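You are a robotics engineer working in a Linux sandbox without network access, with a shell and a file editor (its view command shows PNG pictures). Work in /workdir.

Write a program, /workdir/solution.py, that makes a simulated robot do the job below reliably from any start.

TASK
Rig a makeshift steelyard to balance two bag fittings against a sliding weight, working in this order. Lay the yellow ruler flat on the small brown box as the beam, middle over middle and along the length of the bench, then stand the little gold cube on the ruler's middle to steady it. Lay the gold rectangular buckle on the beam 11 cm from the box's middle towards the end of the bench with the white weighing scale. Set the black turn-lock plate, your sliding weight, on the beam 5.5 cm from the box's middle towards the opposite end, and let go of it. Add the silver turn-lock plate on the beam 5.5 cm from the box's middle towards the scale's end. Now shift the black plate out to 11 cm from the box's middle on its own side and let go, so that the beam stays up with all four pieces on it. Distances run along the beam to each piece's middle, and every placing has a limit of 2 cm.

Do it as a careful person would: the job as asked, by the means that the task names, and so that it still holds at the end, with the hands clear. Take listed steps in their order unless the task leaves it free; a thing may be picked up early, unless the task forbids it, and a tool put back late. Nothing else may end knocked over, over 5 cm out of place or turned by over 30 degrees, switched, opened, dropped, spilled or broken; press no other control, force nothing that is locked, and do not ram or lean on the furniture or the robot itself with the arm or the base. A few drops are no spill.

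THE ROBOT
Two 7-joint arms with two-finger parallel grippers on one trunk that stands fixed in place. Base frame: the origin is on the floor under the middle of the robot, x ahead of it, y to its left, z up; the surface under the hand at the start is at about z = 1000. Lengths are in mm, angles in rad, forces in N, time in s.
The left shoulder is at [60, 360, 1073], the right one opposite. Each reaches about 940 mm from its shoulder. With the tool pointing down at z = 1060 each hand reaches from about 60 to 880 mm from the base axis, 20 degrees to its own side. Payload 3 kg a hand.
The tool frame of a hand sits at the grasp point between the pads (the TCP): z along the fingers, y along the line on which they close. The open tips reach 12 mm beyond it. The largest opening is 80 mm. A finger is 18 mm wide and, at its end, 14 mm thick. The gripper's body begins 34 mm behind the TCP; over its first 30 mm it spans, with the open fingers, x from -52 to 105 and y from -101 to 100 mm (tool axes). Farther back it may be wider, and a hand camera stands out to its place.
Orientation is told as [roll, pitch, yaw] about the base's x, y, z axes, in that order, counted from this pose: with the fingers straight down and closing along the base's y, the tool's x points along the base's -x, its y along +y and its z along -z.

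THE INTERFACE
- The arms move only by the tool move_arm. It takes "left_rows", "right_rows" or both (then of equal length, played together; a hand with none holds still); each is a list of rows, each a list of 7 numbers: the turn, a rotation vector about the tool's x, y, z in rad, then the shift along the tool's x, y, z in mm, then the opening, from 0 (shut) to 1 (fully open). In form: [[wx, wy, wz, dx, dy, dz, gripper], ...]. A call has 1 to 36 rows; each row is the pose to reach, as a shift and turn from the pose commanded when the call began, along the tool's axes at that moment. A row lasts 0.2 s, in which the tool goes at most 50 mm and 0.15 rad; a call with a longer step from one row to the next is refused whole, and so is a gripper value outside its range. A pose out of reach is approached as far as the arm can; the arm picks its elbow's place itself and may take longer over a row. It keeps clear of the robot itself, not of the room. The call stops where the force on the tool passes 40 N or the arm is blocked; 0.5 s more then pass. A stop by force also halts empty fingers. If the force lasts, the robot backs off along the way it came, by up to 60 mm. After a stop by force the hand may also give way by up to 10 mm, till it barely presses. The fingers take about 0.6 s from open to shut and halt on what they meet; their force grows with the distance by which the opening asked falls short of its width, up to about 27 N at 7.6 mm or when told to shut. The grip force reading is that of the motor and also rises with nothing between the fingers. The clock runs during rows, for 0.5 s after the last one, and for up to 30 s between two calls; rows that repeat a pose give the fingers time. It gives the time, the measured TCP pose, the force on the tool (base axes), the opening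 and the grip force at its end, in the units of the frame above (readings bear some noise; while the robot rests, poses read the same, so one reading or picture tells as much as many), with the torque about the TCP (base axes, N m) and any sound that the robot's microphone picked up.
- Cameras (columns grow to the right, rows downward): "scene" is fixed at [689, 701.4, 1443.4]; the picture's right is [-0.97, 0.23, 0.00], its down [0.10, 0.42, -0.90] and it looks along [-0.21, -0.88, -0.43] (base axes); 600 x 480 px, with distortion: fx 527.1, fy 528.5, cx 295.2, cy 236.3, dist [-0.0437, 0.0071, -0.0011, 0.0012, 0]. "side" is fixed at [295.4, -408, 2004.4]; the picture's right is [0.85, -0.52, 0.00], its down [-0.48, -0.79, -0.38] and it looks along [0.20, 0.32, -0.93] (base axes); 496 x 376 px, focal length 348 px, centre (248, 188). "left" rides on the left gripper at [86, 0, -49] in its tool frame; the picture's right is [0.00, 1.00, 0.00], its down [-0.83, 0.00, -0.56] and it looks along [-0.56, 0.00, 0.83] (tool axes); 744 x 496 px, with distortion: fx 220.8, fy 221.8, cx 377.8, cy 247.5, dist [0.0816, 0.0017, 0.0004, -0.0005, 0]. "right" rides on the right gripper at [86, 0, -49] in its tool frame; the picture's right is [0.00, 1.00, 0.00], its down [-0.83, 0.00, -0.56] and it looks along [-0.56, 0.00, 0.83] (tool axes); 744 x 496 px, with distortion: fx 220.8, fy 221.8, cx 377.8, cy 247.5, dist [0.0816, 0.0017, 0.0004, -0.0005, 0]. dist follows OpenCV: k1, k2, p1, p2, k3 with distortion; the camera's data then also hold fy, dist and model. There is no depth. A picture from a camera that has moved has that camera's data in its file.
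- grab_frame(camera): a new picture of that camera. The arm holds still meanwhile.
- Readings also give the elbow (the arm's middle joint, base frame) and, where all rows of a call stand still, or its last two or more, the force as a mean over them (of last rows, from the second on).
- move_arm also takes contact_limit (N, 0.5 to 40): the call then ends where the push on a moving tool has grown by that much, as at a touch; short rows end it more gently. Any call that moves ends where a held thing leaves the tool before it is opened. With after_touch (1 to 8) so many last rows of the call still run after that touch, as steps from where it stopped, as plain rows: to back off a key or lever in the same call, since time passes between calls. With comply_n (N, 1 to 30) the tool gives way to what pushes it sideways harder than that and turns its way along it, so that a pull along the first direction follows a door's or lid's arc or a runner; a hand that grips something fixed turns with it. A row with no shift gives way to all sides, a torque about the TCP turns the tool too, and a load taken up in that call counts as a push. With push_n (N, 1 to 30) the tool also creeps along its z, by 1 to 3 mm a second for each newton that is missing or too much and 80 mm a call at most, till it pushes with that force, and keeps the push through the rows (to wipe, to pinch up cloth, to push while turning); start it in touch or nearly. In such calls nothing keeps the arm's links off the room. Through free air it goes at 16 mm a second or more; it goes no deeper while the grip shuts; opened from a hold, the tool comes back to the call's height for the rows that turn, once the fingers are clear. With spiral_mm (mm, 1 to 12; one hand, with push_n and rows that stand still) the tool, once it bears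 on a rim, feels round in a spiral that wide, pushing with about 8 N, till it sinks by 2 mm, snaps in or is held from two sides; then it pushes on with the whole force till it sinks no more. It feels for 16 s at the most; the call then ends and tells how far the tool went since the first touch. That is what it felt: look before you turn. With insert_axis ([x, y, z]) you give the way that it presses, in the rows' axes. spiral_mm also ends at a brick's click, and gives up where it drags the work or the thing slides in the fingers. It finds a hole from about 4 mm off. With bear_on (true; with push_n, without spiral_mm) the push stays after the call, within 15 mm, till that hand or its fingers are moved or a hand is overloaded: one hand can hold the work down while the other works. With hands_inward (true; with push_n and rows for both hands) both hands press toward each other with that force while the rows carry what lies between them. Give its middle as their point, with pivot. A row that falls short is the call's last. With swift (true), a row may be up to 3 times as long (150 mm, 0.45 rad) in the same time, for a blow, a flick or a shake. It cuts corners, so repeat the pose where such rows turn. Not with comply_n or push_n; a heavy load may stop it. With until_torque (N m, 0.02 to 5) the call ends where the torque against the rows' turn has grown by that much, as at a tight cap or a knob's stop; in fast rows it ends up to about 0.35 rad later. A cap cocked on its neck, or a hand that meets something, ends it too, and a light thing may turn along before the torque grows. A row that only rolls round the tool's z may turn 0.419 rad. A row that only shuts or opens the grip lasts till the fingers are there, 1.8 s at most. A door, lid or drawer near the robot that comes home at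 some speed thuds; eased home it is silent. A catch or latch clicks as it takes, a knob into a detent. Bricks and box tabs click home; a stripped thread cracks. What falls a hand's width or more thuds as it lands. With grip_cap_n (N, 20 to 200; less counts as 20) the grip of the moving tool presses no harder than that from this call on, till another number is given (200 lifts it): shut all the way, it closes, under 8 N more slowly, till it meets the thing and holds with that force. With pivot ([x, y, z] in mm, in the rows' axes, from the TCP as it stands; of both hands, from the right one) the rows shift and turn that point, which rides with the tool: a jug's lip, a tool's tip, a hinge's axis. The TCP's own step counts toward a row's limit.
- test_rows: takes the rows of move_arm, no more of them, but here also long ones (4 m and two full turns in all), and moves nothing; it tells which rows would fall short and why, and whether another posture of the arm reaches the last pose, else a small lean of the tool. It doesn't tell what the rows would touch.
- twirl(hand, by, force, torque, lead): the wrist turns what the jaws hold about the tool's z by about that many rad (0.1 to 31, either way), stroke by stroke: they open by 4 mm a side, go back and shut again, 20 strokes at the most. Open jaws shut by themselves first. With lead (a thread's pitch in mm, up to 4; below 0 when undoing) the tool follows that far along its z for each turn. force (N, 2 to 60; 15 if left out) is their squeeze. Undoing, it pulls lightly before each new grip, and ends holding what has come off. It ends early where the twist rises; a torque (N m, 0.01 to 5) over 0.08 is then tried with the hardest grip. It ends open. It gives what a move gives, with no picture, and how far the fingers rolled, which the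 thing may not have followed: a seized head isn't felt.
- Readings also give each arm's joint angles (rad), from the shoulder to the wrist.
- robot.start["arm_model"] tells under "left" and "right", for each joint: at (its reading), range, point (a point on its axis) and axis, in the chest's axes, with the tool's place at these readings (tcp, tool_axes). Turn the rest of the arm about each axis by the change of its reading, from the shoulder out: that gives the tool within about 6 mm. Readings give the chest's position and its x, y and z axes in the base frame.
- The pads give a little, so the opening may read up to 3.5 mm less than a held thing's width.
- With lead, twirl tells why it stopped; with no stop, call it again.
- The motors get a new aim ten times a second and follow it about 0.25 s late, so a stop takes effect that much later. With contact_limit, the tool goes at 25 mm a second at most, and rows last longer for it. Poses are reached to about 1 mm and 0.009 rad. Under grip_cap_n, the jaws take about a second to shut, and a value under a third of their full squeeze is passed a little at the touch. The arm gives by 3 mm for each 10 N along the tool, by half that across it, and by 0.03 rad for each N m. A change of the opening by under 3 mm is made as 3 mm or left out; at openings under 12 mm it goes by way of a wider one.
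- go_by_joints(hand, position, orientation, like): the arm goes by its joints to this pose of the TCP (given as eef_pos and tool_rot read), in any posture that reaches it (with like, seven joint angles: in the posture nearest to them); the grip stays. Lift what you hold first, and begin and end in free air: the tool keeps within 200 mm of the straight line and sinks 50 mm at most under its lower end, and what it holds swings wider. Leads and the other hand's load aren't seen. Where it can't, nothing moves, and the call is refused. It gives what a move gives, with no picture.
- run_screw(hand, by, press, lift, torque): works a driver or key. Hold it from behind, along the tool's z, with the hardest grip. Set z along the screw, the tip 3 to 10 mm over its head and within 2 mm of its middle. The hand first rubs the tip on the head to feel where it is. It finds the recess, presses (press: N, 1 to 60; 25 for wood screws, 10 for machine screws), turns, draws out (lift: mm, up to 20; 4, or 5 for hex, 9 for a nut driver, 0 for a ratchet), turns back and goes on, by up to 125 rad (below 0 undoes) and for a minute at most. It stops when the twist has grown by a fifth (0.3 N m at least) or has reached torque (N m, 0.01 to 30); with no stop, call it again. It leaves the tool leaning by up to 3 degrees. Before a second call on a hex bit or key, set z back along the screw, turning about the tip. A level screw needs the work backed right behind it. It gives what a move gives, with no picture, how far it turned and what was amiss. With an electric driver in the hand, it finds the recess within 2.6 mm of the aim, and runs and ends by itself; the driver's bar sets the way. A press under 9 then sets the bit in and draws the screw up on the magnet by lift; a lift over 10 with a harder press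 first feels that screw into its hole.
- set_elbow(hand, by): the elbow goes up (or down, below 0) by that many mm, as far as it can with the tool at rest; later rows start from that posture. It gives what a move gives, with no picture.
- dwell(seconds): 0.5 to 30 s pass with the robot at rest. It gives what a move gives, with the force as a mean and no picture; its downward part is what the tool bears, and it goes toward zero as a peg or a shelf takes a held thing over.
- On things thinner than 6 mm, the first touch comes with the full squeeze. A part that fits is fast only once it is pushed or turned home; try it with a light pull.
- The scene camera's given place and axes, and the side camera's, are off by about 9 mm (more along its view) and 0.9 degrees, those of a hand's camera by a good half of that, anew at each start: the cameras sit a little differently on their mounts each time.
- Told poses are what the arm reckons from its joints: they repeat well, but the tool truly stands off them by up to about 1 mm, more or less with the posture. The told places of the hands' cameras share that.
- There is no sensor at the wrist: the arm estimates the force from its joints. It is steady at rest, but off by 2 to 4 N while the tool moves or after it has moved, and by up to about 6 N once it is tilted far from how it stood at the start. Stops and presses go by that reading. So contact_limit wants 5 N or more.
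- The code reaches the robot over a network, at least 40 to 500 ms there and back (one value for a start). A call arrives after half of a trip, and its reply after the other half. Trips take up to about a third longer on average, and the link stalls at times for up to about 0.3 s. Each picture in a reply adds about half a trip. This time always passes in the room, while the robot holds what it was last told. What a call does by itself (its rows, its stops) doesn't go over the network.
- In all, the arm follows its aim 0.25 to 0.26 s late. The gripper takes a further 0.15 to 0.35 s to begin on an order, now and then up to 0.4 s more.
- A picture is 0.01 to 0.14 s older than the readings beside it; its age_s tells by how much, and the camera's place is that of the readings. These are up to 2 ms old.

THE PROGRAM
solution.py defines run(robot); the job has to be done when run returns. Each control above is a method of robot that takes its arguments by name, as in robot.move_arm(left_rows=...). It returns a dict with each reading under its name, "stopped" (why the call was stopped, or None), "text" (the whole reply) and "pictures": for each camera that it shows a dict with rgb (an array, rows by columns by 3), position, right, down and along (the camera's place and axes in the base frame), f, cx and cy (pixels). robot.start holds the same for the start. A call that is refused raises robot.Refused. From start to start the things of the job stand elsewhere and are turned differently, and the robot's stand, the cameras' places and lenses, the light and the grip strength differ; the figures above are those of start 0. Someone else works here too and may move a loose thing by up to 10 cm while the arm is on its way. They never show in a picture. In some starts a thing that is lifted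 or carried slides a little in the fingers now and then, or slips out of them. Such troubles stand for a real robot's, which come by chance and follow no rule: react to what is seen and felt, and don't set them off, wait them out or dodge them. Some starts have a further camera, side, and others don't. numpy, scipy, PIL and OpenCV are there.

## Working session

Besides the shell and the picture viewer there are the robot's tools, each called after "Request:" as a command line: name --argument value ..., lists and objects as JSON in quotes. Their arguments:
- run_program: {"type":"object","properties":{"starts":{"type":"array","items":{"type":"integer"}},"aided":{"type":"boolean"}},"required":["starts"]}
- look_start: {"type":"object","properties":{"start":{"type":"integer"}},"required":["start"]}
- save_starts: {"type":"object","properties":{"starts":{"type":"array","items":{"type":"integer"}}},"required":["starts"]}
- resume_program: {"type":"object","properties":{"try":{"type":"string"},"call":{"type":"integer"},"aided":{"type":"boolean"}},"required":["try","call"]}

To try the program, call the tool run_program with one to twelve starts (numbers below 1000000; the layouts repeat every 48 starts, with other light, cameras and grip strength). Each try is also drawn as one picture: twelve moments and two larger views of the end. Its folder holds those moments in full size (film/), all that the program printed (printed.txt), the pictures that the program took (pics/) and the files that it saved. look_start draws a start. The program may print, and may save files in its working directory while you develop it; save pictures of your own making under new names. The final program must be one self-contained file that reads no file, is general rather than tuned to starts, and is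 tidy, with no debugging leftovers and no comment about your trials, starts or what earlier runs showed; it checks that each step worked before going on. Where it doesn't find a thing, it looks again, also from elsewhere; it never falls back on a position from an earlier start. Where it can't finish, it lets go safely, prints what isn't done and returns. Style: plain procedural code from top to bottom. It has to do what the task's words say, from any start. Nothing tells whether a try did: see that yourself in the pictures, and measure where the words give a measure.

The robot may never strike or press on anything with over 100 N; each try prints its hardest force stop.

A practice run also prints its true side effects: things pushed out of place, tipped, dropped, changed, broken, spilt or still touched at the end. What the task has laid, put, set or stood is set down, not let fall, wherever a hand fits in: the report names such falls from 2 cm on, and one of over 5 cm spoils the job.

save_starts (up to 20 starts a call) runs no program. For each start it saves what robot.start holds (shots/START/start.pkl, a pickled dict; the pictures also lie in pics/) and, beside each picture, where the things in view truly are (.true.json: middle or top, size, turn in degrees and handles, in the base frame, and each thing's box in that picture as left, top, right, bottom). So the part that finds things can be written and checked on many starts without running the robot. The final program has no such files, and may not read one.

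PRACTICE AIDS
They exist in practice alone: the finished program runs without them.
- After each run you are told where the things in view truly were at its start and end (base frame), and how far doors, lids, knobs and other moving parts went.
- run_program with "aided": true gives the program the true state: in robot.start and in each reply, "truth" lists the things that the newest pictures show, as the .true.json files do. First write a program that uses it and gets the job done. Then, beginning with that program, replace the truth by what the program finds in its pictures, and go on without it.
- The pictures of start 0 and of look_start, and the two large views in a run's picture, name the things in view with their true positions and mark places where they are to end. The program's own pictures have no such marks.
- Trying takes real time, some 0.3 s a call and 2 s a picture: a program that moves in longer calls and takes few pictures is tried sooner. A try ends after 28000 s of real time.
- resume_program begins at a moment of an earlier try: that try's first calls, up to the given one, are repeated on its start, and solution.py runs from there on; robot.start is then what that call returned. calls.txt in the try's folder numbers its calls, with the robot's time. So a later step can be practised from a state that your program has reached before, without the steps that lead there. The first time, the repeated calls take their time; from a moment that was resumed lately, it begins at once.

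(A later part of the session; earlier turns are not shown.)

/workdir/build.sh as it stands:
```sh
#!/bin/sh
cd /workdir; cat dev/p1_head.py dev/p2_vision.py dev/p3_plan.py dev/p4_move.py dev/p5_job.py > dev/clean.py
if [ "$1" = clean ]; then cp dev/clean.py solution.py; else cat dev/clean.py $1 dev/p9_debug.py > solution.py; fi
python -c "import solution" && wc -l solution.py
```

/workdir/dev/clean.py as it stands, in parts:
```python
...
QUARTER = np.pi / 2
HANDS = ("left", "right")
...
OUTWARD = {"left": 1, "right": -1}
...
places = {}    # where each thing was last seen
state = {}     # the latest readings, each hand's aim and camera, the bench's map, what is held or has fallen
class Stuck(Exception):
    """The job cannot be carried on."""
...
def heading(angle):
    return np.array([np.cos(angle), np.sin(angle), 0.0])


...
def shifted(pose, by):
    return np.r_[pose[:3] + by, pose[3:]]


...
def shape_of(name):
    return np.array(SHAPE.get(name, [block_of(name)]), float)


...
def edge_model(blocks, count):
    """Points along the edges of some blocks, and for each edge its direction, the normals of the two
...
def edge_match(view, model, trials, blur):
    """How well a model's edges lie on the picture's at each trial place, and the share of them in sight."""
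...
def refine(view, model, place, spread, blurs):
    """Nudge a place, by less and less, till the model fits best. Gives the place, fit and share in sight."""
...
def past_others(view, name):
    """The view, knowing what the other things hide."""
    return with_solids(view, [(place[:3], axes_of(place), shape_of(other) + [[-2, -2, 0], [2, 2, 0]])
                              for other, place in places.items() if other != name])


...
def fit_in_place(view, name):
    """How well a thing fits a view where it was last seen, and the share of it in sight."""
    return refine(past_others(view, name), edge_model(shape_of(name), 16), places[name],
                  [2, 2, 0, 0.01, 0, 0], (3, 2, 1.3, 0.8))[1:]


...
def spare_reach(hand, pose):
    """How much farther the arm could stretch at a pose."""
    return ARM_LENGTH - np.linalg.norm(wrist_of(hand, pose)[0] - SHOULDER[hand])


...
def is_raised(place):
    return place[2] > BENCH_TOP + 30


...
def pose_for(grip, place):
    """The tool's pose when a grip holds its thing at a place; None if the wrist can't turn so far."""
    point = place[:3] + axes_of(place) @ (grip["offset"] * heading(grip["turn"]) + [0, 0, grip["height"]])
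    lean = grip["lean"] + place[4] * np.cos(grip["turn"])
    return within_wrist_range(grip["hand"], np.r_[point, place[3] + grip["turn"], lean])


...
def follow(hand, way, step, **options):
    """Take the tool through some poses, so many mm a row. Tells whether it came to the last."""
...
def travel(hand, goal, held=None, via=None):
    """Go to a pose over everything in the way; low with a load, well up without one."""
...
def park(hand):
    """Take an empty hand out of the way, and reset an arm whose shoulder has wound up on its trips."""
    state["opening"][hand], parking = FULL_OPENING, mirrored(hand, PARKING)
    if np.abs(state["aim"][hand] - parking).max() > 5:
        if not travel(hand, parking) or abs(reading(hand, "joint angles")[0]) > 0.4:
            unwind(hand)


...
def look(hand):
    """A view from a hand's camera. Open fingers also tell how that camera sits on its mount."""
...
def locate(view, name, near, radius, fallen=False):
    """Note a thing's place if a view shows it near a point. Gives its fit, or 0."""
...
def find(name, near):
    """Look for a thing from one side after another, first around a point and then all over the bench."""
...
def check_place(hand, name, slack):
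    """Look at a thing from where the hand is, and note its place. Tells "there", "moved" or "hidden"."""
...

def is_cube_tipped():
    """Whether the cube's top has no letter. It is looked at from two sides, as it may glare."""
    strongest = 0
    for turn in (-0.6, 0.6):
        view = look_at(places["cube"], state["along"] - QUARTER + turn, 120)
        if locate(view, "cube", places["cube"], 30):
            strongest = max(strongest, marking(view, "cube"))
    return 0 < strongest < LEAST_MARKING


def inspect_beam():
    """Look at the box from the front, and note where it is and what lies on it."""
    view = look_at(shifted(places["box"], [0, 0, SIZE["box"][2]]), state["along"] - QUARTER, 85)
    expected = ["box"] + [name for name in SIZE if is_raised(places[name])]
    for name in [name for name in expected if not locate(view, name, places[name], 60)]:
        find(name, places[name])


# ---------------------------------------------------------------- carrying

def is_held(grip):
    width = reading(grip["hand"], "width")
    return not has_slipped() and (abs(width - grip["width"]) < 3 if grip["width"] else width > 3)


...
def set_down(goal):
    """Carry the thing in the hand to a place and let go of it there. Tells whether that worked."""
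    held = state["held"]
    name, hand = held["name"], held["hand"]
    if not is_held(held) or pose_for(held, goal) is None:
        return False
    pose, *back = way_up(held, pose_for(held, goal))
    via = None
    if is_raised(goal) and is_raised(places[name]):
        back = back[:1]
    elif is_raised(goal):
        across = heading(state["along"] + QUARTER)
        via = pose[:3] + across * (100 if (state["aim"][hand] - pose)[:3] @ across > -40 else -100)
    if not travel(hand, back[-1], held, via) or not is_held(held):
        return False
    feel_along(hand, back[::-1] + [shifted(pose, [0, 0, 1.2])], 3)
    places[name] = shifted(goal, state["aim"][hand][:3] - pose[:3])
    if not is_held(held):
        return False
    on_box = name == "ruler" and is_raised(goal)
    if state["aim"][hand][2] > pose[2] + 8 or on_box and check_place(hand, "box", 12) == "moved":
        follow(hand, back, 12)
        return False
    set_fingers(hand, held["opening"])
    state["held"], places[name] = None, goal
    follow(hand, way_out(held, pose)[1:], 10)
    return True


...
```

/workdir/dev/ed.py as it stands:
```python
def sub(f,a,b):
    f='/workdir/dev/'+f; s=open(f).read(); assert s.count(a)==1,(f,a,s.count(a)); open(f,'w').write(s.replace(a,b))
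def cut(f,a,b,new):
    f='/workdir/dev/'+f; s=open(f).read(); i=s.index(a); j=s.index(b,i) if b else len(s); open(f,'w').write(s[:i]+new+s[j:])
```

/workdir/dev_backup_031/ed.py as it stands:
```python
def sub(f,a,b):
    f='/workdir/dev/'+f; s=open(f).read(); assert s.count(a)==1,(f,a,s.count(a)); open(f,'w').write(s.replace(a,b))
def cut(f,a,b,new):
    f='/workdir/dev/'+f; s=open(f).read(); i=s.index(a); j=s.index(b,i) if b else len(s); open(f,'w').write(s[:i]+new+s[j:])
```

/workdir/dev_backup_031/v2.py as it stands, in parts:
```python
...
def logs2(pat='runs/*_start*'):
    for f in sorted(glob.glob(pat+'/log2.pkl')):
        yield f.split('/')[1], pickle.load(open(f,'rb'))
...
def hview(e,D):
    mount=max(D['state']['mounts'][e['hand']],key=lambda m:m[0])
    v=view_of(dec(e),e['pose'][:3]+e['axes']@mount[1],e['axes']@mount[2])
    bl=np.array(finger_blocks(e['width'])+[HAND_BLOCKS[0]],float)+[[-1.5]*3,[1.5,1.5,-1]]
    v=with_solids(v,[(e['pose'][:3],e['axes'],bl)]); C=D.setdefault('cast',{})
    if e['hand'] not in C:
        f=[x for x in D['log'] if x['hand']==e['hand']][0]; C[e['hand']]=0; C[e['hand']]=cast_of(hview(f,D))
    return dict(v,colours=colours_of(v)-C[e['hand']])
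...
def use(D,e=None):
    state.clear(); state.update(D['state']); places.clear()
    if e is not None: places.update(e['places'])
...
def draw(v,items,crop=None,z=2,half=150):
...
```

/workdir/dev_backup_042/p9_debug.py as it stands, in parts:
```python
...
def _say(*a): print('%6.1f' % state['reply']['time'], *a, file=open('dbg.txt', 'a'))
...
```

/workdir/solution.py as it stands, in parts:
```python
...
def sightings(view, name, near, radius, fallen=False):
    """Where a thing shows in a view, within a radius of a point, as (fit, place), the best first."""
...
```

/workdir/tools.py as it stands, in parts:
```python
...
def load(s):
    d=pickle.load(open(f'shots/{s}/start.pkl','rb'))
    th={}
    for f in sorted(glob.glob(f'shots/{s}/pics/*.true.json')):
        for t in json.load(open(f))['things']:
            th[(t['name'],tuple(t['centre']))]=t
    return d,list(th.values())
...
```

View /workdir/v/rel.png

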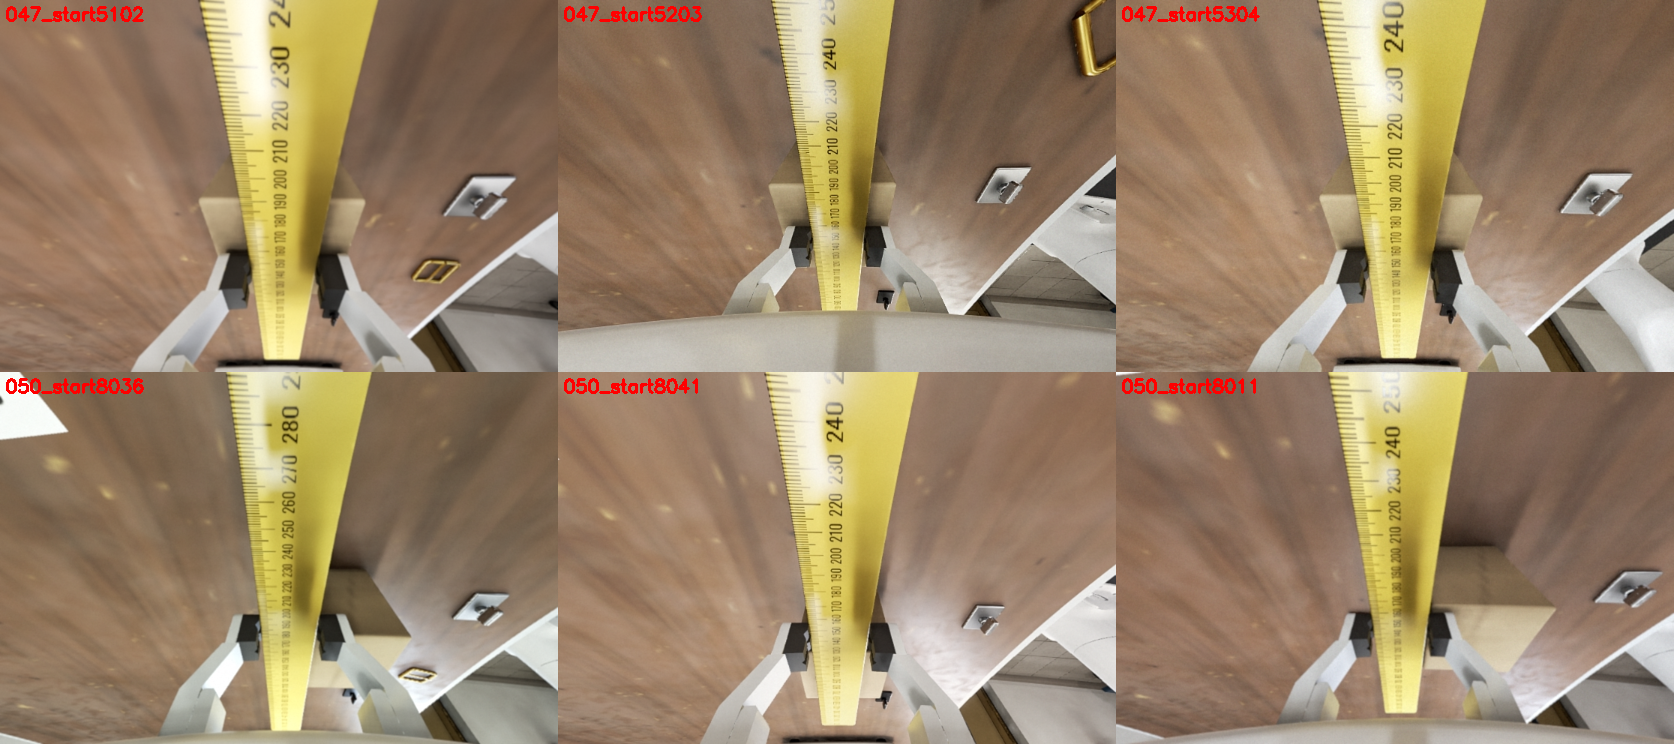

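```bash
cd /workdir; cat > dev/t40.py <<'E'
exec(open('dev/v2.py').read())
rows=[]
for pat in ('runs/02[0-9]_start*','runs/0[345][0-9]_start*'):
  for run,D in logs2(pat):
    for e in D['log']:
        if e['tag']!=['set_down']: continue
        try:
            use(D,e); v=hview(e,D)
        except Exception as x: continue
        fit,seen=fit_in_place(v,'box'); er=places['box'][:2]-e['truth']['box'][:2]
        rows.append((run,fit,seen,np.linalg.norm(er)))
        if np.linalg.norm(er)<8 and len(rows)%1==0:
            keep=places['box']; fs=[]
            for k in range(6):
                places['box']=shifted(keep,heading(k*1.047+len(rows))*np.random.uniform(25,100))
                fs.append(fit_in_place(v,'box'))
            rows[-1]+= (fs,)
good=[r for r in rows if r[3]<8]; bad=[r for r in rows if r[3]>=8]
print(len(good),'good fit pct',np.percentile([r[1] for r in good],[0,2,5,25,50]).round(2).tolist(),'seen',np.percentile([r[2] for r in good],[0,5,50,100]).round(2).tolist())
print([(r[0],round(float(r[1]),2),round(float(r[2]),2)) for r in sorted(good,key=lambda r:r[1])[:8]])
print('bad',[(r[0],round(float(r[1]),2),round(float(r[2]),2),int(r[3])) for r in bad])
f=np.array([x for r in good for x in r[4]]); print('synthetic wrong',np.percentile(f[:,0],[50,90,95,99,100]).round(2).tolist())
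E
python dev/t40.py
```

```text
127 good fit pct [0.02, 0.03, 0.06, 0.15, 0.18] seen [0.07, 0.14, 0.38, 0.69]
[('050_start8001', 0.02, 0.07), ('040_start202', 0.03, 0.09), ('042_start220', 0.03, 0.16), ('050_start8011', 0.04, 0.09), ('028_start124', 0.05, 0.12), ('041_start220', 0.05, 0.13), ('042_start202', 0.05, 0.1), ('050_start8036', 0.07, 0.12)]
bad [('050_start8001', 0.09, 0.35, 70), ('050_start8006', 0.01, 0.42, 58), ('050_start8011', 0.01, 0.38, 61), ('050_start8026', 0.02, 0.1, 40), ('050_start8031', 0.02, 0.38, 89), ('050_start8036', 0.01, 0.24, 46), ('050_start8041', 0.01, 0.38, 72)]
synthetic wrong [0.02, 0.05, 0.07, 0.12, 0.25]
```

```bash
cd /workdir; cat > dev/p8_boxdata.py <<'E'

# test: hold the ruler at places round the box and look with both hands
_set0 = set_down
def set_down(goal):
    held = state["held"]
    if held["name"] == "ruler" and is_raised(goal) and is_held(held):
        hand = held["hand"]; rng = np.random.RandomState(int(abs(places["cube"][1] * 77)) % 100000)
        pose = pose_for(held, goal); true = places["box"]
        if travel(hand, shifted(pose, [0, 0, 24]), held, pose[:3] + [-100, 0, 0]):
            for k in range(9):
                off = heading(rng.uniform(0, 2 * np.pi)) * rng.uniform(30, 100) * (k > 1)
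                p = shifted(pose, off + [0, 0, 4 + 3 * (k == 0)])
                if spare_reach(hand, p) < 5: continue
                if not follow(hand, [p], 25) or not is_held(held): break
                places["box"], places["ruler"] = shifted(true, off), shifted(goal, off + [0, 0, 4])
                look(hand); look(HANDS[hand == "left"])
            places["box"] = true
            if is_held(held):
                follow(hand, [shifted(pose, [0, 0, 4])], 25)
                raise Stuck("test over")
        return False
    return _set0(goal)
E
./build.sh dev/p8_boxdata.py
```

```text
1327 solution.py
```

Request:
run_program --starts '[8104,8107,8110,8113,8116,8119,8122,8125]' --aided true

```text
start 8104: the program ran to its end; ended at 126 s after 65 calls; force stops 0; side effects: none; picture: runs/051_start8104/film.png
truly, at the start (base frame, mm): ruler middle [441.0, -510.0, 1001.0], turned -90.0 degrees; small brown box middle [570.0, -100.0, 1035.0], turned -90.0 degrees; letter die middle [466.0, -143.0, 1011.0], turned 83.0 degrees; buckle middle [503.0, 220.0, 1002.0], turned -19.0 degrees; turn-lock plate middle [490.0, 150.0, 1008.0], turned -90.0 degrees; turn-lock plate middle [410.0, -90.0, 1008.0], turned -90.0 degrees; counting scale tare key middle [453.0, 438.0, 1050.0], slid to -0.0 (shut 0.0, open 2.0); order sheet middle [870.0, -370.0, 1000.0], its own corners [[792.0, -534.0, 1000.0], [999.0, -498.0, 1000.0], [948.0, -206.0, 1000.0], [741.0, -242.0, 1000.0]], 100% lying open
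truly, at the end (base frame, mm): ruler middle [569.0, -98.0, 1071.0], turned 90.0 degrees; small brown box middle [570.0, -100.0, 1035.0], turned -90.0 degrees; letter die middle [466.0, -143.0, 1011.0], turned 83.0 degrees; buckle middle [503.0, 220.0, 1002.0], turned -19.0 degrees; turn-lock plate middle [490.0, 150.0, 1008.0], turned -90.0 degrees; turn-lock plate middle [410.0, -90.0, 1008.0], turned -90.0 degrees; sample key middle [453.0, 466.0, 1050.0], slid to -0.0 (shut 0.0, open 2.0); counting scale tare key middle [453.0, 438.0, 1050.0], slid to -0.0 (shut 0.0, open 2.0); eyelet box middle [635.0, 550.0, 1170.0], turned -87.0 degrees; counting scale pan middle [608.0, 570.0, 1099.0], slid to 0.5 (shut -2.0, open 12.0); zip stop box middle [635.0, 550.0, 1126.0], turned -93.0 degrees; counting scale middle [580.0, 570.0, 1040.0], turned -90.0 degrees; parcel tape roll middle [520.0, -850.0, 1072.0], turned 91.0 degrees; parcel tape roll middle [520.0, -850.0, 1024.0], turned 37.0 degrees
truly, parts that move: counting scale tare key slides from 0 (shut) to 2 (open) mm: -0 at the start, -0 to -0 on the way, -0 at the end; sample key slides from 0 (shut) to 2 (open) mm: -0 at the start, -0 to -0 on the way, -0 at the end; counting scale pan slides from -2 (shut) to 12 (open) mm: 0.5 at the start, 0.5 to 0.5 on the way, 0.5 at the end
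Not finished, as test over. Not done: ruler at 0 mm, cube at 0 mm, buckle at 110 mm, black plate at -55 mm, silver plate at 55 mm, black plate at -110 mm.

start 8107: the program ran to its end; ended at 115 s after 61 calls; force stops 0; side effects: none; picture: runs/051_start8107/film.png
truly, at the start (base frame, mm): ruler middle [584.0, -296.0, 1001.0], turned -90.0 degrees; small brown box middle [670.0, 0.0, 1035.0], turned -90.0 degrees; letter die middle [495.0, -77.0, 1011.0], turned -10.0 degrees; buckle middle [774.0, 74.0, 1002.0], turned 175.0 degrees; turn-lock plate middle [590.0, 250.0, 1008.0], turned -90.0 degrees; turn-lock plate middle [510.0, 10.0, 1008.0], turned -90.0 degrees; counting scale tare key middle [553.0, 538.0, 1050.0], slid to -0.0 (shut 0.0, open 2.0); sample key middle [553.0, 566.0, 1050.0], slid to -0.0 (shut 0.0, open 2.0)
truly, at the end (base frame, mm): ruler middle [669.0, 0.0, 1071.0], turned -90.0 degrees; small brown box middle [670.0, 0.0, 1035.0], turned -90.0 degrees; letter die middle [495.0, -77.0, 1011.0], turned -10.0 degrees; buckle middle [774.0, 74.0, 1002.0], turned 175.0 degrees; turn-lock plate middle [590.0, 250.0, 1008.0], turned -90.0 degrees; turn-lock plate middle [510.0, 10.0, 1008.0], turned -90.0 degrees; counting scale tare key middle [553.0, 538.0, 1050.0], slid to -0.0 (shut 0.0, open 2.0); sample key middle [553.0, 566.0, 1050.0], slid to -0.0 (shut 0.0, open 2.0); eyelet box middle [735.0, 650.0, 1170.0], turned -87.0 degrees; parcel tape roll middle [620.0, -750.0, 1072.0], turned 91.0 degrees; counting scale pan middle [708.0, 670.0, 1099.0], slid to 0.5 (shut -2.0, open 12.0); zip stop box middle [735.0, 650.0, 1126.0], turned -93.0 degrees; counting scale middle [680.0, 670.0, 1040.0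], turned -90.0 degrees; parcel tape roll middle [620.0, -750.0, 1024.0], turned 37.0 degrees
truly, parts that move: counting scale tare key slides from 0 (shut) to 2 (open) mm: -0 at the start, -0 to -0 on the way, -0 at the end; sample key slides from 0 (shut) to 2 (open) mm: -0 at the start, -0 to -0 on the way, -0 at the end; counting scale pan slides from -2 (shut) to 12 (open) mm: 0.5 at the start, 0.5 to 0.5 on the way, 0.5 at the end
Not finished, as test over. Not done: ruler at 0 mm, cube at 0 mm, buckle at 110 mm, black plate at -55 mm, silver plate at 55 mm, black plate at -110 mm.

start 8110: the program ran to its end; ended at 115 s after 64 calls; force stops 0; side effects: none; picture: runs/051_start8110/film.png
truly, at the start (base frame, mm): ruler middle [503.0, -131.0, 1001.0], turned -90.0 degrees; small brown box middle [570.0, -100.0, 1035.0], turned -90.0 degrees; letter die middle [687.0, -275.0, 1011.0], turned -10.0 degrees; buckle middle [601.0, 198.0, 1002.0], turned 100.0 degrees; turn-lock plate middle [490.0, 150.0, 1008.0], turned -90.0 degrees; turn-lock plate middle [410.0, -90.0, 1008.0], turned -90.0 degrees; counting scale tare key middle [453.0, 438.0, 1050.0], slid to -0.0 (shut 0.0, open 2.0); order sheet middle [870.0, -370.0, 1000.0], its own corners [[792.0, -535.0, 1000.0], [999.0, -498.0, 1000.0], [948.0, -206.0, 1000.0], [741.0, -242.0, 1000.0]], 100% lying open; sample key middle [453.0, 466.0, 1050.0], slid to -0.0 (shut 0.0, open 2.0)
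truly, at the end (base frame, mm): ruler middle [569.0, -101.0, 1071.0], turned -90.0 degrees; small brown box middle [570.0, -100.0, 1035.0], turned -90.0 degrees; letter die middle [687.0, -275.0, 1011.0], turned -10.0 degrees; buckle middle [601.0, 198.0, 1002.0], turned 100.0 degrees; turn-lock plate middle [490.0, 150.0, 1008.0], turned -90.0 degrees; turn-lock plate middle [410.0, -90.0, 1008.0], turned -90.0 degrees; sample key middle [453.0, 466.0, 1050.0], slid to -0.0 (shut 0.0, open 2.0); counting scale tare key middle [453.0, 438.0, 1050.0], slid to -0.0 (shut 0.0, open 2.0); eyelet box middle [635.0, 550.0, 1170.0], turned -87.0 degrees; counting scale pan middle [608.0, 570.0, 1099.0], slid to 0.5 (shut -2.0, open 12.0); zip stop box middle [635.0, 550.0, 1126.0], turned -93.0 degrees; counting scale middle [580.0, 570.0, 1040.0], turned -90.0 degrees; parcel tape roll middle [520.0, -850.0, 1072.0], turned 91.0 degrees; parcel tape roll middle [520.0, -850.0, 1024.0], turned 37.0 degrees
truly, parts that move: counting scale tare key slides from 0 (shut) to 2 (open) mm: -0 at the start, -0 to -0 on the way, -0 at the end; sample key slides from 0 (shut) to 2 (open) mm: -0 at the start, -0 to -0 on the way, -0 at the end; counting scale pan slides from -2 (shut) to 12 (open) mm: 0.5 at the start, 0.5 to 0.5 on the way, 0.5 at the end
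Not finished, as test over. Not done: ruler at 0 mm, cube at 0 mm, buckle at 110 mm, black plate at -55 mm, silver plate at 55 mm, black plate at -110 mm.

start 8113: the program ran to its end; ended at 113 s after 49 calls; force stops 0; side effects: none; picture: runs/051_start8113/film.png
truly, at the start (base frame, mm): ruler middle [572.0, -208.0, 1001.0], turned -90.0 degrees; small brown box middle [720.0, 0.0, 1035.0], turned -90.0 degrees; letter die middle [735.0, -414.0, 1011.0], turned -40.0 degrees; buckle middle [559.0, 202.0, 1002.0], turned -134.0 degrees; turn-lock plate middle [640.0, 250.0, 1008.0], turned -90.0 degrees; turn-lock plate middle [560.0, 10.0, 1008.0], turned -90.0 degrees; counting scale tare key middle [603.0, 538.0, 1050.0], slid to -0.0 (shut 0.0, open 2.0); sample key middle [603.0, 566.0, 1050.0], slid to -0.0 (shut 0.0, open 2.0); eyelet box middle [785.0, 650.0, 1170.0], turned -87.0 degrees; zip stop box middle [785.0, 650.0, 1126.0], turned -93.0 degrees; counting scale pan middle [758.0, 670.0, 1099.0], slid to 0.5 (shut -2.0, open 12.0); counting scale middle [730.0, 670.0, 1040.0], turned -90.0 degrees
truly, at the end (base frame, mm): ruler middle [717.0, -2.0, 1071.0], turned -90.0 degrees; small brown box middle [720.0, 0.0, 1035.0], turned -90.0 degrees; letter die middle [735.0, -414.0, 1011.0], turned -40.0 degrees; buckle middle [559.0, 202.0, 1002.0], turned -134.0 degrees; turn-lock plate middle [640.0, 250.0, 1008.0], turned -90.0 degrees; turn-lock plate middle [560.0, 10.0, 1008.0], turned -90.0 degrees; counting scale tare key middle [603.0, 538.0, 1050.0], slid to -0.0 (shut 0.0, open 2.0); sample key middle [603.0, 566.0, 1050.0], slid to -0.0 (shut 0.0, open 2.0); parcel tape roll middle [670.0, -750.0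, 1072.0], turned 91.0 degrees; eyelet box middle [785.0, 650.0, 1170.0], turned -87.0 degrees; counting scale pan middle [758.0, 670.0, 1099.0], slid to 0.5 (shut -2.0, open 12.0); zip stop box middle [785.0, 650.0, 1126.0], turned -93.0 degrees
truly, parts that move: counting scale tare key slides from 0 (shut) to 2 (open) mm: -0 at the start, -0 to -0 on the way, -0 at the end; sample key slides from 0 (shut) to 2 (open) mm: -0 at the start, -0 to -0 on the way, -0 at the end; counting scale pan slides from -2 (shut) to 12 (open) mm: 0.5 at the start, 0.5 to 0.5 on the way, 0.5 at the end
Not finished, as test over. Not done: ruler at 0 mm, cube at 0 mm, buckle at 110 mm, black plate at -55 mm, silver plate at 55 mm, black plate at -110 mm.

start 8116: the program ran to its end; ended at 135 s after 59 calls; force stops 0; side effects: none; picture: runs/051_start8116/film.png
truly, at the start (base frame, mm): ruler middle [727.0, -375.0, 1001.0], turned -90.0 degrees; small brown box middle [720.0, 50.0, 1035.0], turned -90.0 degrees; letter die middle [548.0, -309.0, 1011.0], turned 114.0 degrees; buckle middle [592.0, 420.0, 1002.0], turned -17.0 degrees; turn-lock plate middle [640.0, 300.0, 1008.0], turned -90.0 degrees; turn-lock plate middle [560.0, 60.0, 1008.0], turned -90.0 degrees; counting scale tare key middle [603.0, 588.0, 1050.0], slid to -0.0 (shut 0.0, open 2.0); sample key middle [603.0, 616.0, 1050.0], slid to -0.0 (shut 0.0, open 2.0); eyelet box middle [785.0, 700.0, 1170.0], turned -87.0 degrees; zip stop box middle [785.0, 700.0, 1126.0], turned -93.0 degrees
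truly, at the end (base frame, mm): ruler middle [721.0, 51.0, 1071.0], turned 90.0 degrees; small brown box middle [720.0, 50.0, 1035.0], turned -90.0 degrees; letter die middle [548.0, -309.0, 1011.0], turned 114.0 degrees; buckle middle [592.0, 420.0, 1002.0], turned -17.0 degrees; turn-lock plate middle [640.0, 300.0, 1008.0], turned -90.0 degrees; turn-lock plate middle [560.0, 60.0, 1008.0], turned -90.0 degrees; counting scale tare key middle [603.0, 588.0, 1050.0], slid to -0.0 (shut 0.0, open 2.0); sample key middle [603.0, 616.0, 1050.0], slid to -0.0 (shut 0.0, open 2.0); parcel tape roll middle [670.0, -700.0, 1072.0], turned 91.0 degrees; parcel tape roll middle [670.0, -700.0, 1024.0], turned 37.0 degrees; eyelet box middle [785.0, 700.0, 1170.0], turned -87.0 degrees
truly, parts that move: counting scale tare key slides from 0 (shut) to 2 (open) mm: -0 at the start, -0 to -0 on the way, -0 at the end; sample key slides from 0 (shut) to 2 (open) mm: -0 at the start, -0 to -0 on the way, -0 at the end; counting scale pan slides from -2 (shut) to 12 (open) mm: 0.5 at the start, 0.5 to 0.5 on the way, 0.5 at the end
Not finished, as test over. Not done: ruler at 0 mm, cube at 0 mm, buckle at 110 mm, black plate at -55 mm, silver plate at 55 mm, black plate at -110 mm.

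start 8119: the program ran to its end; ended at 250 s after 100 calls; force stops 0; side effects: none; picture: runs/051_start8119/film.png
truly, at the start (base frame, mm): ruler middle [774.0, -253.0, 1001.0], turned -90.0 degrees; small brown box middle [670.0, -50.0, 1035.0], turned -90.0 degrees; letter die middle [743.0, -26.0, 1011.0], turned -158.0 degrees; buckle middle [720.0, 201.0, 1002.0], turned 11.0 degrees; turn-lock plate middle [590.0, 200.0, 1008.0], turned -90.0 degrees; turn-lock plate middle [510.0, -40.0, 1008.0], turned -90.0 degrees; counting scale tare key middle [553.0, 488.0, 1050.0], slid to -0.0 (shut 0.0, open 2.0); sample key middle [553.0, 516.0, 1050.0], slid to -0.0 (shut 0.0, open 2.0); eyelet box middle [735.0, 600.0, 1170.0], turned -87.0 degrees; zip stop box middle [735.0, 600.0, 1126.0], turned -93.0 degrees
truly, at the end (base frame, mm): ruler middle [672.0, -50.0, 1071.0], turned -91.0 degrees; small brown box middle [670.0, -50.0, 1035.0], turned -90.0 degrees; letter die middle [492.0, 69.0, 1011.0], turned 90.0 degrees; buckle middle [720.0, 201.0, 1002.0], turned 11.0 degrees; turn-lock plate middle [590.0, 200.0, 1008.0], turned -90.0 degrees; turn-lock plate middle [510.0, -40.0, 1008.0], turned -90.0 degrees; sample key middle [553.0, 516.0, 1050.0], slid to -0.0 (shut 0.0, open 2.0); counting scale tare key middle [553.0, 488.0, 1050.0], slid to -0.0 (shut 0.0, open 2.0); eyelet box middle [735.0, 600.0, 1170.0], turned -87.0 degrees; counting scale pan middle [708.0, 620.0, 1099.0], slid to 0.5 (shut -2.0, open 12.0); zip stop box middle [735.0, 600.0, 1126.0], turned -93.0 degrees; counting scale middle [680.0, 620.0, 1040.0], turned -90.0 degrees; parcel tape roll middle [620.0, -800.0, 1072.0], turned 91.0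 degrees
truly, parts that move: counting scale tare key slides from 0 (shut) to 2 (open) mm: -0 at the start, -0 to -0 on the way, -0 at the end; sample key slides from 0 (shut) to 2 (open) mm: -0 at the start, -0 to -0 on the way, -0 at the end; counting scale pan slides from -2 (shut) to 12 (open) mm: 0.5 at the start, 0.5 to 0.5 on the way, 0.5 at the end
The cube was not picked up; looking for it again.
The ruler was not picked up; looking for it again.
Not finished, as test over. Not done: ruler at 0 mm, cube at 0 mm, buckle at 110 mm, black plate at -55 mm, silver plate at 55 mm, black plate at -110 mm.

start 8122: the program ran to its end; ended at 133 s after 58 calls; force stops 0; side effects: none; picture: runs/051_start8122/film.png
truly, at the start (base frame, mm): ruler middle [660.0, -241.0, 1001.0], turned -90.0 degrees; small brown box middle [720.0, 0.0, 1035.0], turned -90.0 degrees; letter die middle [612.0, -364.0, 1011.0], turned -142.0 degrees; buckle middle [548.0, -50.0, 1002.0], turned 169.0 degrees; turn-lock plate middle [640.0, 250.0, 1008.0], turned -90.0 degrees; turn-lock plate middle [560.0, 10.0, 1008.0], turned -90.0 degrees; counting scale tare key middle [603.0, 538.0, 1050.0], slid to -0.0 (shut 0.0, open 2.0); sample key middle [603.0, 566.0, 1050.0], slid to -0.0 (shut 0.0, open 2.0); eyelet box middle [785.0, 650.0, 1170.0], turned -87.0 degrees; zip stop box middle [785.0, 650.0, 1126.0], turned -93.0 degrees; counting scale pan middle [758.0, 670.0, 1099.0], slid to 0.5 (shut -2.0, open 12.0)
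truly, at the end (base frame, mm): ruler middle [718.0, 3.0, 1071.0], turned -90.0 degrees; small brown box middle [720.0, 0.0, 1035.0], turned -90.0 degrees; letter die middle [612.0, -364.0, 1011.0], turned -142.0 degrees; buckle middle [548.0, -50.0, 1002.0], turned 169.0 degrees; turn-lock plate middle [640.0, 250.0, 1008.0], turned -90.0 degrees; turn-lock plate middle [560.0, 10.0, 1008.0], turned -90.0 degrees; counting scale tare key middle [603.0, 538.0, 1050.0], slid to -0.0 (shut 0.0, open 2.0); sample key middle [603.0, 566.0, 1050.0], slid to -0.0 (shut 0.0, open 2.0); parcel tape roll middle [670.0, -750.0, 1072.0], turned 91.0 degrees; eyelet box middle [785.0, 650.0, 1170.0], turned -87.0 degrees; counting scale pan middle [758.0, 670.0, 1099.0], slid to 0.5 (shut -2.0, open 12.0); zip stop box middle [785.0, 650.0, 1126.0], turned -93.0 degrees; parcel tape roll middle [670.0, -750.0, 1024.0], turned 37.0 degrees
truly, parts that move: counting scale tare key slides from 0 (shut) to 2 (open) mm: -0 at the start, -0 to -0 on the way, -0 at the end; sample key slides from 0 (shut) to 2 (open) mm: -0 at the start, -0 to -0 on the way, -0 at the end; counting scale pan slides from -2 (shut) to 12 (open) mm: 0.5 at the start, 0.5 to 0.5 on the way, 0.5 at the end
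Not finished, as test over. Not done: ruler at 0 mm, cube at 0 mm, buckle at 110 mm, black plate at -55 mm, silver plate at 55 mm, black plate at -110 mm.

start 8125: the program ran to its end; ended at 141 s after 77 calls; force stops 0; side effects: none; picture: runs/051_start8125/film.png
truly, at the start (base frame, mm): ruler middle [750.0, -194.0, 1001.0], turned -90.0 degrees; small brown box middle [620.0, 0.0, 1035.0], turned -90.0 degrees; letter die middle [711.0, -395.0, 1011.0], turned 140.0 degrees; buckle middle [584.0, -95.0, 1002.0], turned -58.0 degrees; turn-lock plate middle [540.0, 250.0, 1008.0], turned -90.0 degrees; turn-lock plate middle [460.0, 10.0, 1008.0], turned -90.0 degrees; counting scale tare key middle [503.0, 538.0, 1050.0], slid to -0.0 (shut 0.0, open 2.0); sample key middle [503.0, 566.0, 1050.0], slid to -0.0 (shut 0.0, open 2.0); eyelet box middle [685.0, 650.0, 1170.0], turned -87.0 degrees
truly, at the end (base frame, mm): ruler middle [620.0, 0.0, 1071.0], turned -90.0 degrees; small brown box middle [620.0, 0.0, 1035.0], turned -90.0 degrees; letter die middle [711.0, -395.0, 1011.0], turned 140.0 degrees; buckle middle [526.0, -94.0, 1002.0], turned -62.0 degrees; turn-lock plate middle [540.0, 250.0, 1008.0], turned -90.0 degrees; turn-lock plate middle [460.0, 10.0, 1008.0], turned -90.0 degrees; counting scale tare key middle [503.0, 538.0, 1050.0], slid to -0.0 (shut 0.0, open 2.0); sample key middle [503.0, 566.0, 1050.0], slid to -0.0 (shut 0.0, open 2.0); eyelet box middle [685.0, 650.0, 1170.0], turned -87.0 degrees; zip stop box middle [685.0, 650.0, 1126.0], turned -93.0 degrees; counting scale pan middle [658.0, 670.0, 1099.0], slid to 0.5 (shut -2.0, open 12.0); parcel tape roll middle [570.0, -750.0,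 1072.0], turned 91.0 degrees; counting scale middle [630.0, 670.0, 1040.0], turned -90.0 degrees; parcel tape roll middle [570.0, -750.0, 1024.0], turned 37.0 degrees; parcel tape roll middle [721.0, -721.0, 1072.0], turned -71.0 degrees
truly, parts that move: counting scale tare key slides from 0 (shut) to 2 (open) mm: -0 at the start, -0 to -0 on the way, -0 at the end; sample key slides from 0 (shut) to 2 (open) mm: -0 at the start, -0 to -0 on the way, -0 at the end; counting scale pan slides from -2 (shut) to 12 (open) mm: 0.5 at the start, 0.5 to 0.5 on the way, 0.5 at the end
The buckle was not picked up; looking for it again.
Not finished, as test over. Not done: ruler at 0 mm, cube at 0 mm, buckle at 110 mm, black plate at -55 mm, silver plate at 55 mm, black plate at -110 mm.
```

```bash
cd /workdir; cp dev/final_048.py solution.py; cat > dev/t41.py <<'E'
exec(open('dev/v2.py').read())
ims=[]
for run,D in logs2('runs/051_start*'):
    L=[e for e in D['log'] if e['tag']==['set_down']]
    print(run,len(L))
    for own,e in zip(L[::2],L[1::2]):
        use(D,e); v=hview(e,D); b=places['box']; t=e['truth']['box']
        fit,seen=fit_in_place(v,'box'); s=sightings(v,'box',b,130)
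        print('  %s off %3d  inplace %.2f %.2f'%(e['hand'][0],np.linalg.norm(b[:2]-t[:2]),fit,seen), ('found %.2f err %s'%(s[0][0],(s[0][1]-t[:6])[:2].round())) if s else 'none')
    if L:
        e=L[3]; use(D,e); ims.append(draw(hview(e,D),[],crop=places['box']+[0,0,50,0,0,0],z=2,half=120))
cv2.imwrite('v/parked.png',np.hstack(ims)[...,::-1])
E
python dev/t41.py
```

```text
051_start8104 18
  l off   0  inplace 0.06 0.12 none
  l off   0  inplace 0.07 0.12 none
  l off  71  inplace 0.00 0.04 none
  l off  51  inplace 0.01 0.11 none
  l off  75  inplace 0.08 0.33 none
  l off  82  inplace 0.03 0.62 none
  l off  80  inplace 0.07 0.47 none
  l off  38  inplace 0.00 0.09 none
  l off  78  inplace 0.05 0.33 none
051_start8107 18
  l off   0  inplace 0.33 0.81 none
  l off   0  inplace 0.36 0.81 none
  l off  30  inplace 0.11 0.81 none
  l off  51  inplace 0.08 0.72 none
  l off  79  inplace 0.01 0.81 found 0.44 err [-1.  2.]
  l off  73  inplace 0.08 0.81 none
  l off  34  inplace 0.11 0.78 none
  l off  47  inplace 0.09 0.67 found 0.37 err [ 1. -1.]
  l off  80  inplace 0.09 0.50 found 0.41 err [ 1. -0.]
051_start8110 18
  l off   0  inplace 0.02 0.17 none
  l off   0  inplace 0.02 0.17 none
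  l off  42  inplace 0.00 0.07 none
  l off  41  inplace 0.01 0.19 none
  l off  86  inplace 0.00 0.00 none
  l off  68  inplace 0.01 0.15 none
  l off  77  inplace 0.05 0.38 none
  l off  56  inplace 0.00 0.14 none
  l off  88  inplace 0.07 0.38 none
051_start8113 10
  l off   3  inplace 0.34 0.83 found 0.41 err [-4. -6.]
  l off   3  inplace 0.32 0.82 found 0.41 err [-4. -6.]
  l off  45  inplace 0.05 0.80 none
  l off  96  inplace 0.08 0.69 found 0.52 err [-4. -5.]
  l off  37  inplace 0.10 0.74 none
051_start8116 14
  l off   1  inplace 0.19 0.82 none
  l off   1  inplace 0.21 0.82 none
  l off  68  inplace 0.07 0.80 none
  l off  41  inplace 0.13 0.82 none
  l off  67  inplace 0.07 0.81 found 0.45 err [ 5. -5.]
  l off  69  inplace 0.13 0.80 none
  l off  81  inplace 0.07 0.81 found 0.39 err [ 5. -6.]
051_start8119 18
  l off   0  inplace 0.12 0.74 none
  l off   0  inplace 0.10 0.74 none
  l off  72  inplace 0.06 0.39 found 0.37 err [ -2. -17.]
  l off  61  inplace 0.07 0.79 none
  l off  76  inplace 0.08 0.40 found 0.38 err [ -1. -19.]
  l off  90  inplace 0.04 0.29 found 0.43 err [ -2. -16.]
  l off  31  inplace 0.12 0.60 none
  l off  66  inplace 0.08 0.38 found 0.40 err [ -2. -16.]
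  l off  34  inplace 0.07 0.83 none
051_start8122 14
  l off   1  inplace 0.41 0.79 found 0.42 err [-2.  3.]
  l off   1  inplace 0.37 0.79 found 0.40 err [-2.  3.]
  l off 101  inplace 0.11 0.81 none
  l off  60  inplace 0.05 0.80 none
  l off  92  inplace 0.17 0.65 found 0.49 err [-2.  4.]
  l off  77  inplace 0.08 0.81 none
  l off  62  inplace 0.07 0.81 none
051_start8125 18
  l off   0  inplace 0.25 0.74 none
  l off   0  inplace 0.19 0.74 none
  l off  45  inplace 0.11 0.49 found 0.40 err [ 3. -7.]
  l off  63  inplace 0.06 0.46 found 0.43 err [ 3. -7.]
  l off  47  inplace 0.07 0.81 none
  l off  74  inplace 0.11 0.44 found 0.50 err [ 4. -8.]
  l off  66  inplace 0.06 0.42 found 0.44 err [ 4. -7.]
  l off  57  inplace 0.15 0.60 found 0.40 err [ 3. -6.]
  l off  53  inplace 0.04 0.82 none
```

View /workdir/v/parked.png

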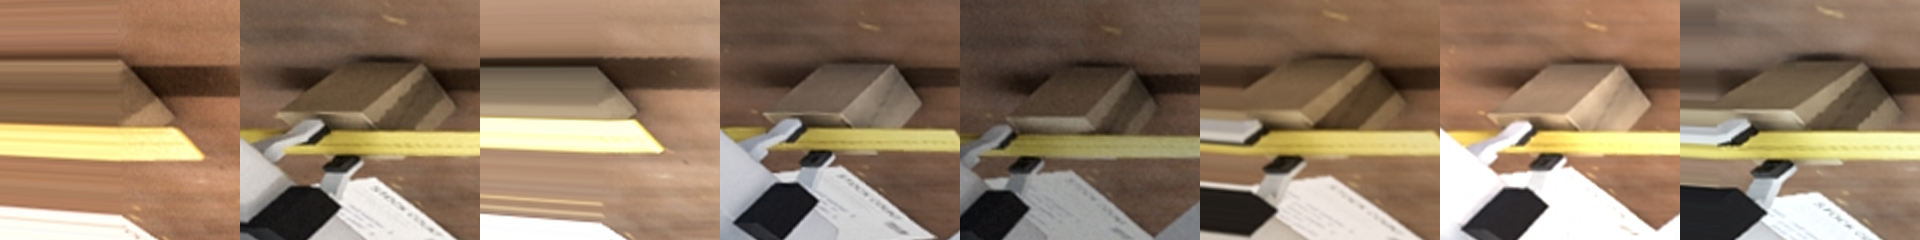

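```bash
cd /workdir; cat > dev/t42.py <<'E'
exec(open('dev/v2.py').read())
from multiprocessing import Pool
def stat(view):
    view=past_others(view,'box'); here=places['box']; model=edge_model(shape_of('box'),16)
    t=np.arange(-105,106,5.0)
    trials=here+np.array([[x,y,0,a,0,0] for x in t for y in t for a in (-0.3,-0.15,0,0.15,0.3)])
    fits=np.concatenate([edge_match(view,model,trials[i:i+2000],3)[0] for i in range(0,len(trials),2000)])
    d=np.linalg.norm(trials[:,:2]-here[:2],axis=1)
    out=[]
    for m in (d<=10,d>=20):
        p,f,s=refine(view,model,trials[m][np.argmax(fits[m])],[2,2,0,0.04,0,0],(3,2,1.3,1.3)); out+=[f,s,np.linalg.norm(p[:2]-here[:2])]
    return out,p
def work(f):
    D=pickle.load(open(f,'rb')); rows=[]
    for e in D['log']:
        if e['tag']!=['set_down'] or e['width']>60: continue
        try: use(D,e); v=hview(e,D)
        except Exception: continue
        o,p=stat(v); t=e['truth']['box']
        rows.append((f.split('/')[1],np.linalg.norm(places['box'][:2]-t[:2]),*o,np.linalg.norm(p[:2]-t[:2])))
    return rows
cv2.setNumThreads(1)
with Pool(8) as P: rows=sum(P.map(work,sorted(glob.glob('runs/0[2-5][0-9]_start*/log2.pkl'))),[])
pickle.dump(rows,open('dev/box42.pkl','wb'))
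good=[r for r in rows if r[1]<8]; bad=[r for r in rows if r[1]>=20]
fm=lambda r:'%s off %3d here %.2f/%.2f else %.2f/%.2f d%3d err%3d'%(r[0],r[1],r[2],r[3],r[5],r[6],r[7],r[8])
print(len(good),len(bad))
for r in sorted(good,key=lambda r:r[2]-r[5])[:10]: print('G',fm(r))
for r in sorted(bad,key=lambda r:r[5]-r[2])[:14]: print('B',fm(r))
for m in (0,0.03,0.05,0.08,0.1): print(m,'false',sum(r[5]-r[2]>m for r in good),'caught',sum(r[5]-r[2]>m for r in bad))
E
OMP_NUM_THREADS=1 python dev/t42.py
```

```text
143 55
G 040_start204 off   1 here 0.08/0.42 else 0.20/0.72 d 49 err 50
G 040_start203 off   1 here 0.09/0.35 else 0.20/0.61 d 49 err 50
G 051_start8110 off   0 here 0.05/0.21 else 0.15/0.64 d 99 err 99
G 047_start5607 off   1 here 0.08/0.43 else 0.17/0.58 d 59 err 60
G 051_start8110 off   0 here 0.05/0.18 else 0.13/0.61 d101 err101
G 042_start220 off   0 here 0.06/0.21 else 0.14/0.76 d 93 err 93
G 040_start202 off   1 here 0.03/0.13 else 0.10/0.77 d 95 err 97
G 028_start124 off   2 here 0.06/0.15 else 0.12/0.73 d 92 err 95
G 029_start152 off   1 here 0.08/0.38 else 0.14/0.44 d 79 err 80
G 042_start202 off   1 here 0.06/0.21 else 0.12/0.81 d100 err101
B 051_start8104 off  78 here 0.04/0.36 else 0.08/0.50 d 69 err 23
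B 051_start8110 off  56 here 0.05/0.25 else 0.10/0.35 d118 err 67
B 051_start8116 off  81 here 0.02/0.21 else 0.07/0.42 d 82 err157
B 051_start8107 off  30 here 0.04/0.39 else 0.10/0.89 d 78 err 66
B 051_start8122 off  60 here 0.05/0.49 else 0.12/0.71 d 87 err 43
B 051_start8116 off  69 here 0.04/0.18 else 0.11/0.34 d 94 err151
B 051_start8125 off  74 here 0.03/0.30 else 0.10/0.70 d 52 err126
B 051_start8113 off  37 here 0.07/0.35 else 0.14/0.52 d138 err100
B 051_start8116 off  41 here 0.03/0.27 else 0.11/0.58 d 90 err131
B 050_start8031 off  89 here 0.06/0.40 else 0.13/0.52 d 66 err150
B 051_start8104 off  51 here 0.05/0.41 else 0.13/0.45 d 84 err127
B 050_start8041 off  72 here 0.03/0.33 else 0.11/0.39 d120 err 78
B 051_start8119 off  31 here 0.07/0.33 else 0.15/0.36 d 56 err 81
B 051_start8113 off  45 here 0.04/0.36 else 0.13/0.52 d 71 err 60
0 false 27 caught 55
0.03 false 15 caught 55
0.05 false 11 caught 53
0.08 false 5 caught 43
0.1 false 2 caught 37
```

```bash
cd /workdir; mkdir -p dev_backup_048 && cp dev/p[1-5]_*.py dev_backup_048/; grep -l "def inspect_beam" dev/p[1-5]*.py; grep -l "def set_down" dev/p[1-5]*.py; python - <<'E'
exec(open('dev/ed.py').read())
import glob
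def where(s): return [f.split('/')[1] for f in glob.glob('dev/p[1-5]_*.py') if s in open(f).read()][0]
sub(where('def inspect_beam'),'''        find(name, places[name])


# ---------------------------------------------------------------- carrying''','''        find(name, places[name])
    state["fallen"] |= {name for name in expected[1:] if not is_raised(places[name])}


# ---------------------------------------------------------------- carrying''')
sub(where('def is_cube_tipped'),'''def is_cube_tipped():''','''def has_box_moved(holder):
    """Whether the box has left its place. The ruler hides it from the hand that holds it, so the other one looks."""
    hand, before = HANDS[holder == "left"], places["box"]
    for turn in (0.8, 1.15):
        yaw = state["along"] - QUARTER - OUTWARD[hand] * turn
        travel(hand, np.r_[before[:3] - 260 * heading(yaw) + [0, 0, 150], yaw, -0.3])
        if locate(look(hand), "box", before, 130):
            break
    park(hand)
    return np.linalg.norm(places["box"][:2] - before[:2]) > 20


def is_cube_tipped():''')
sub(where('def set_down'),'on_box and check_place(hand, "box", 12) == "moved":','on_box and has_box_moved(hand):')
s=open('dev/p8_boxdata.py').read()
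s=s.replace('range(9)','range(6)').replace('(k > 1)','(k > 0)').replace(' + 3 * (k == 0)','').replace('look(hand); look(HANDS[hand == "left"])','_say("BOXTEST", hand, np.linalg.norm(off).round(), has_box_moved(hand))')
open('dev/p8_boxdata.py','w').write(s)
E
./build.sh dev/p8_boxdata.py; awk 'length>120' dev/clean.py
```

```text
dev/p5_job.py
dev/p5_job.py
1340 solution.py
```

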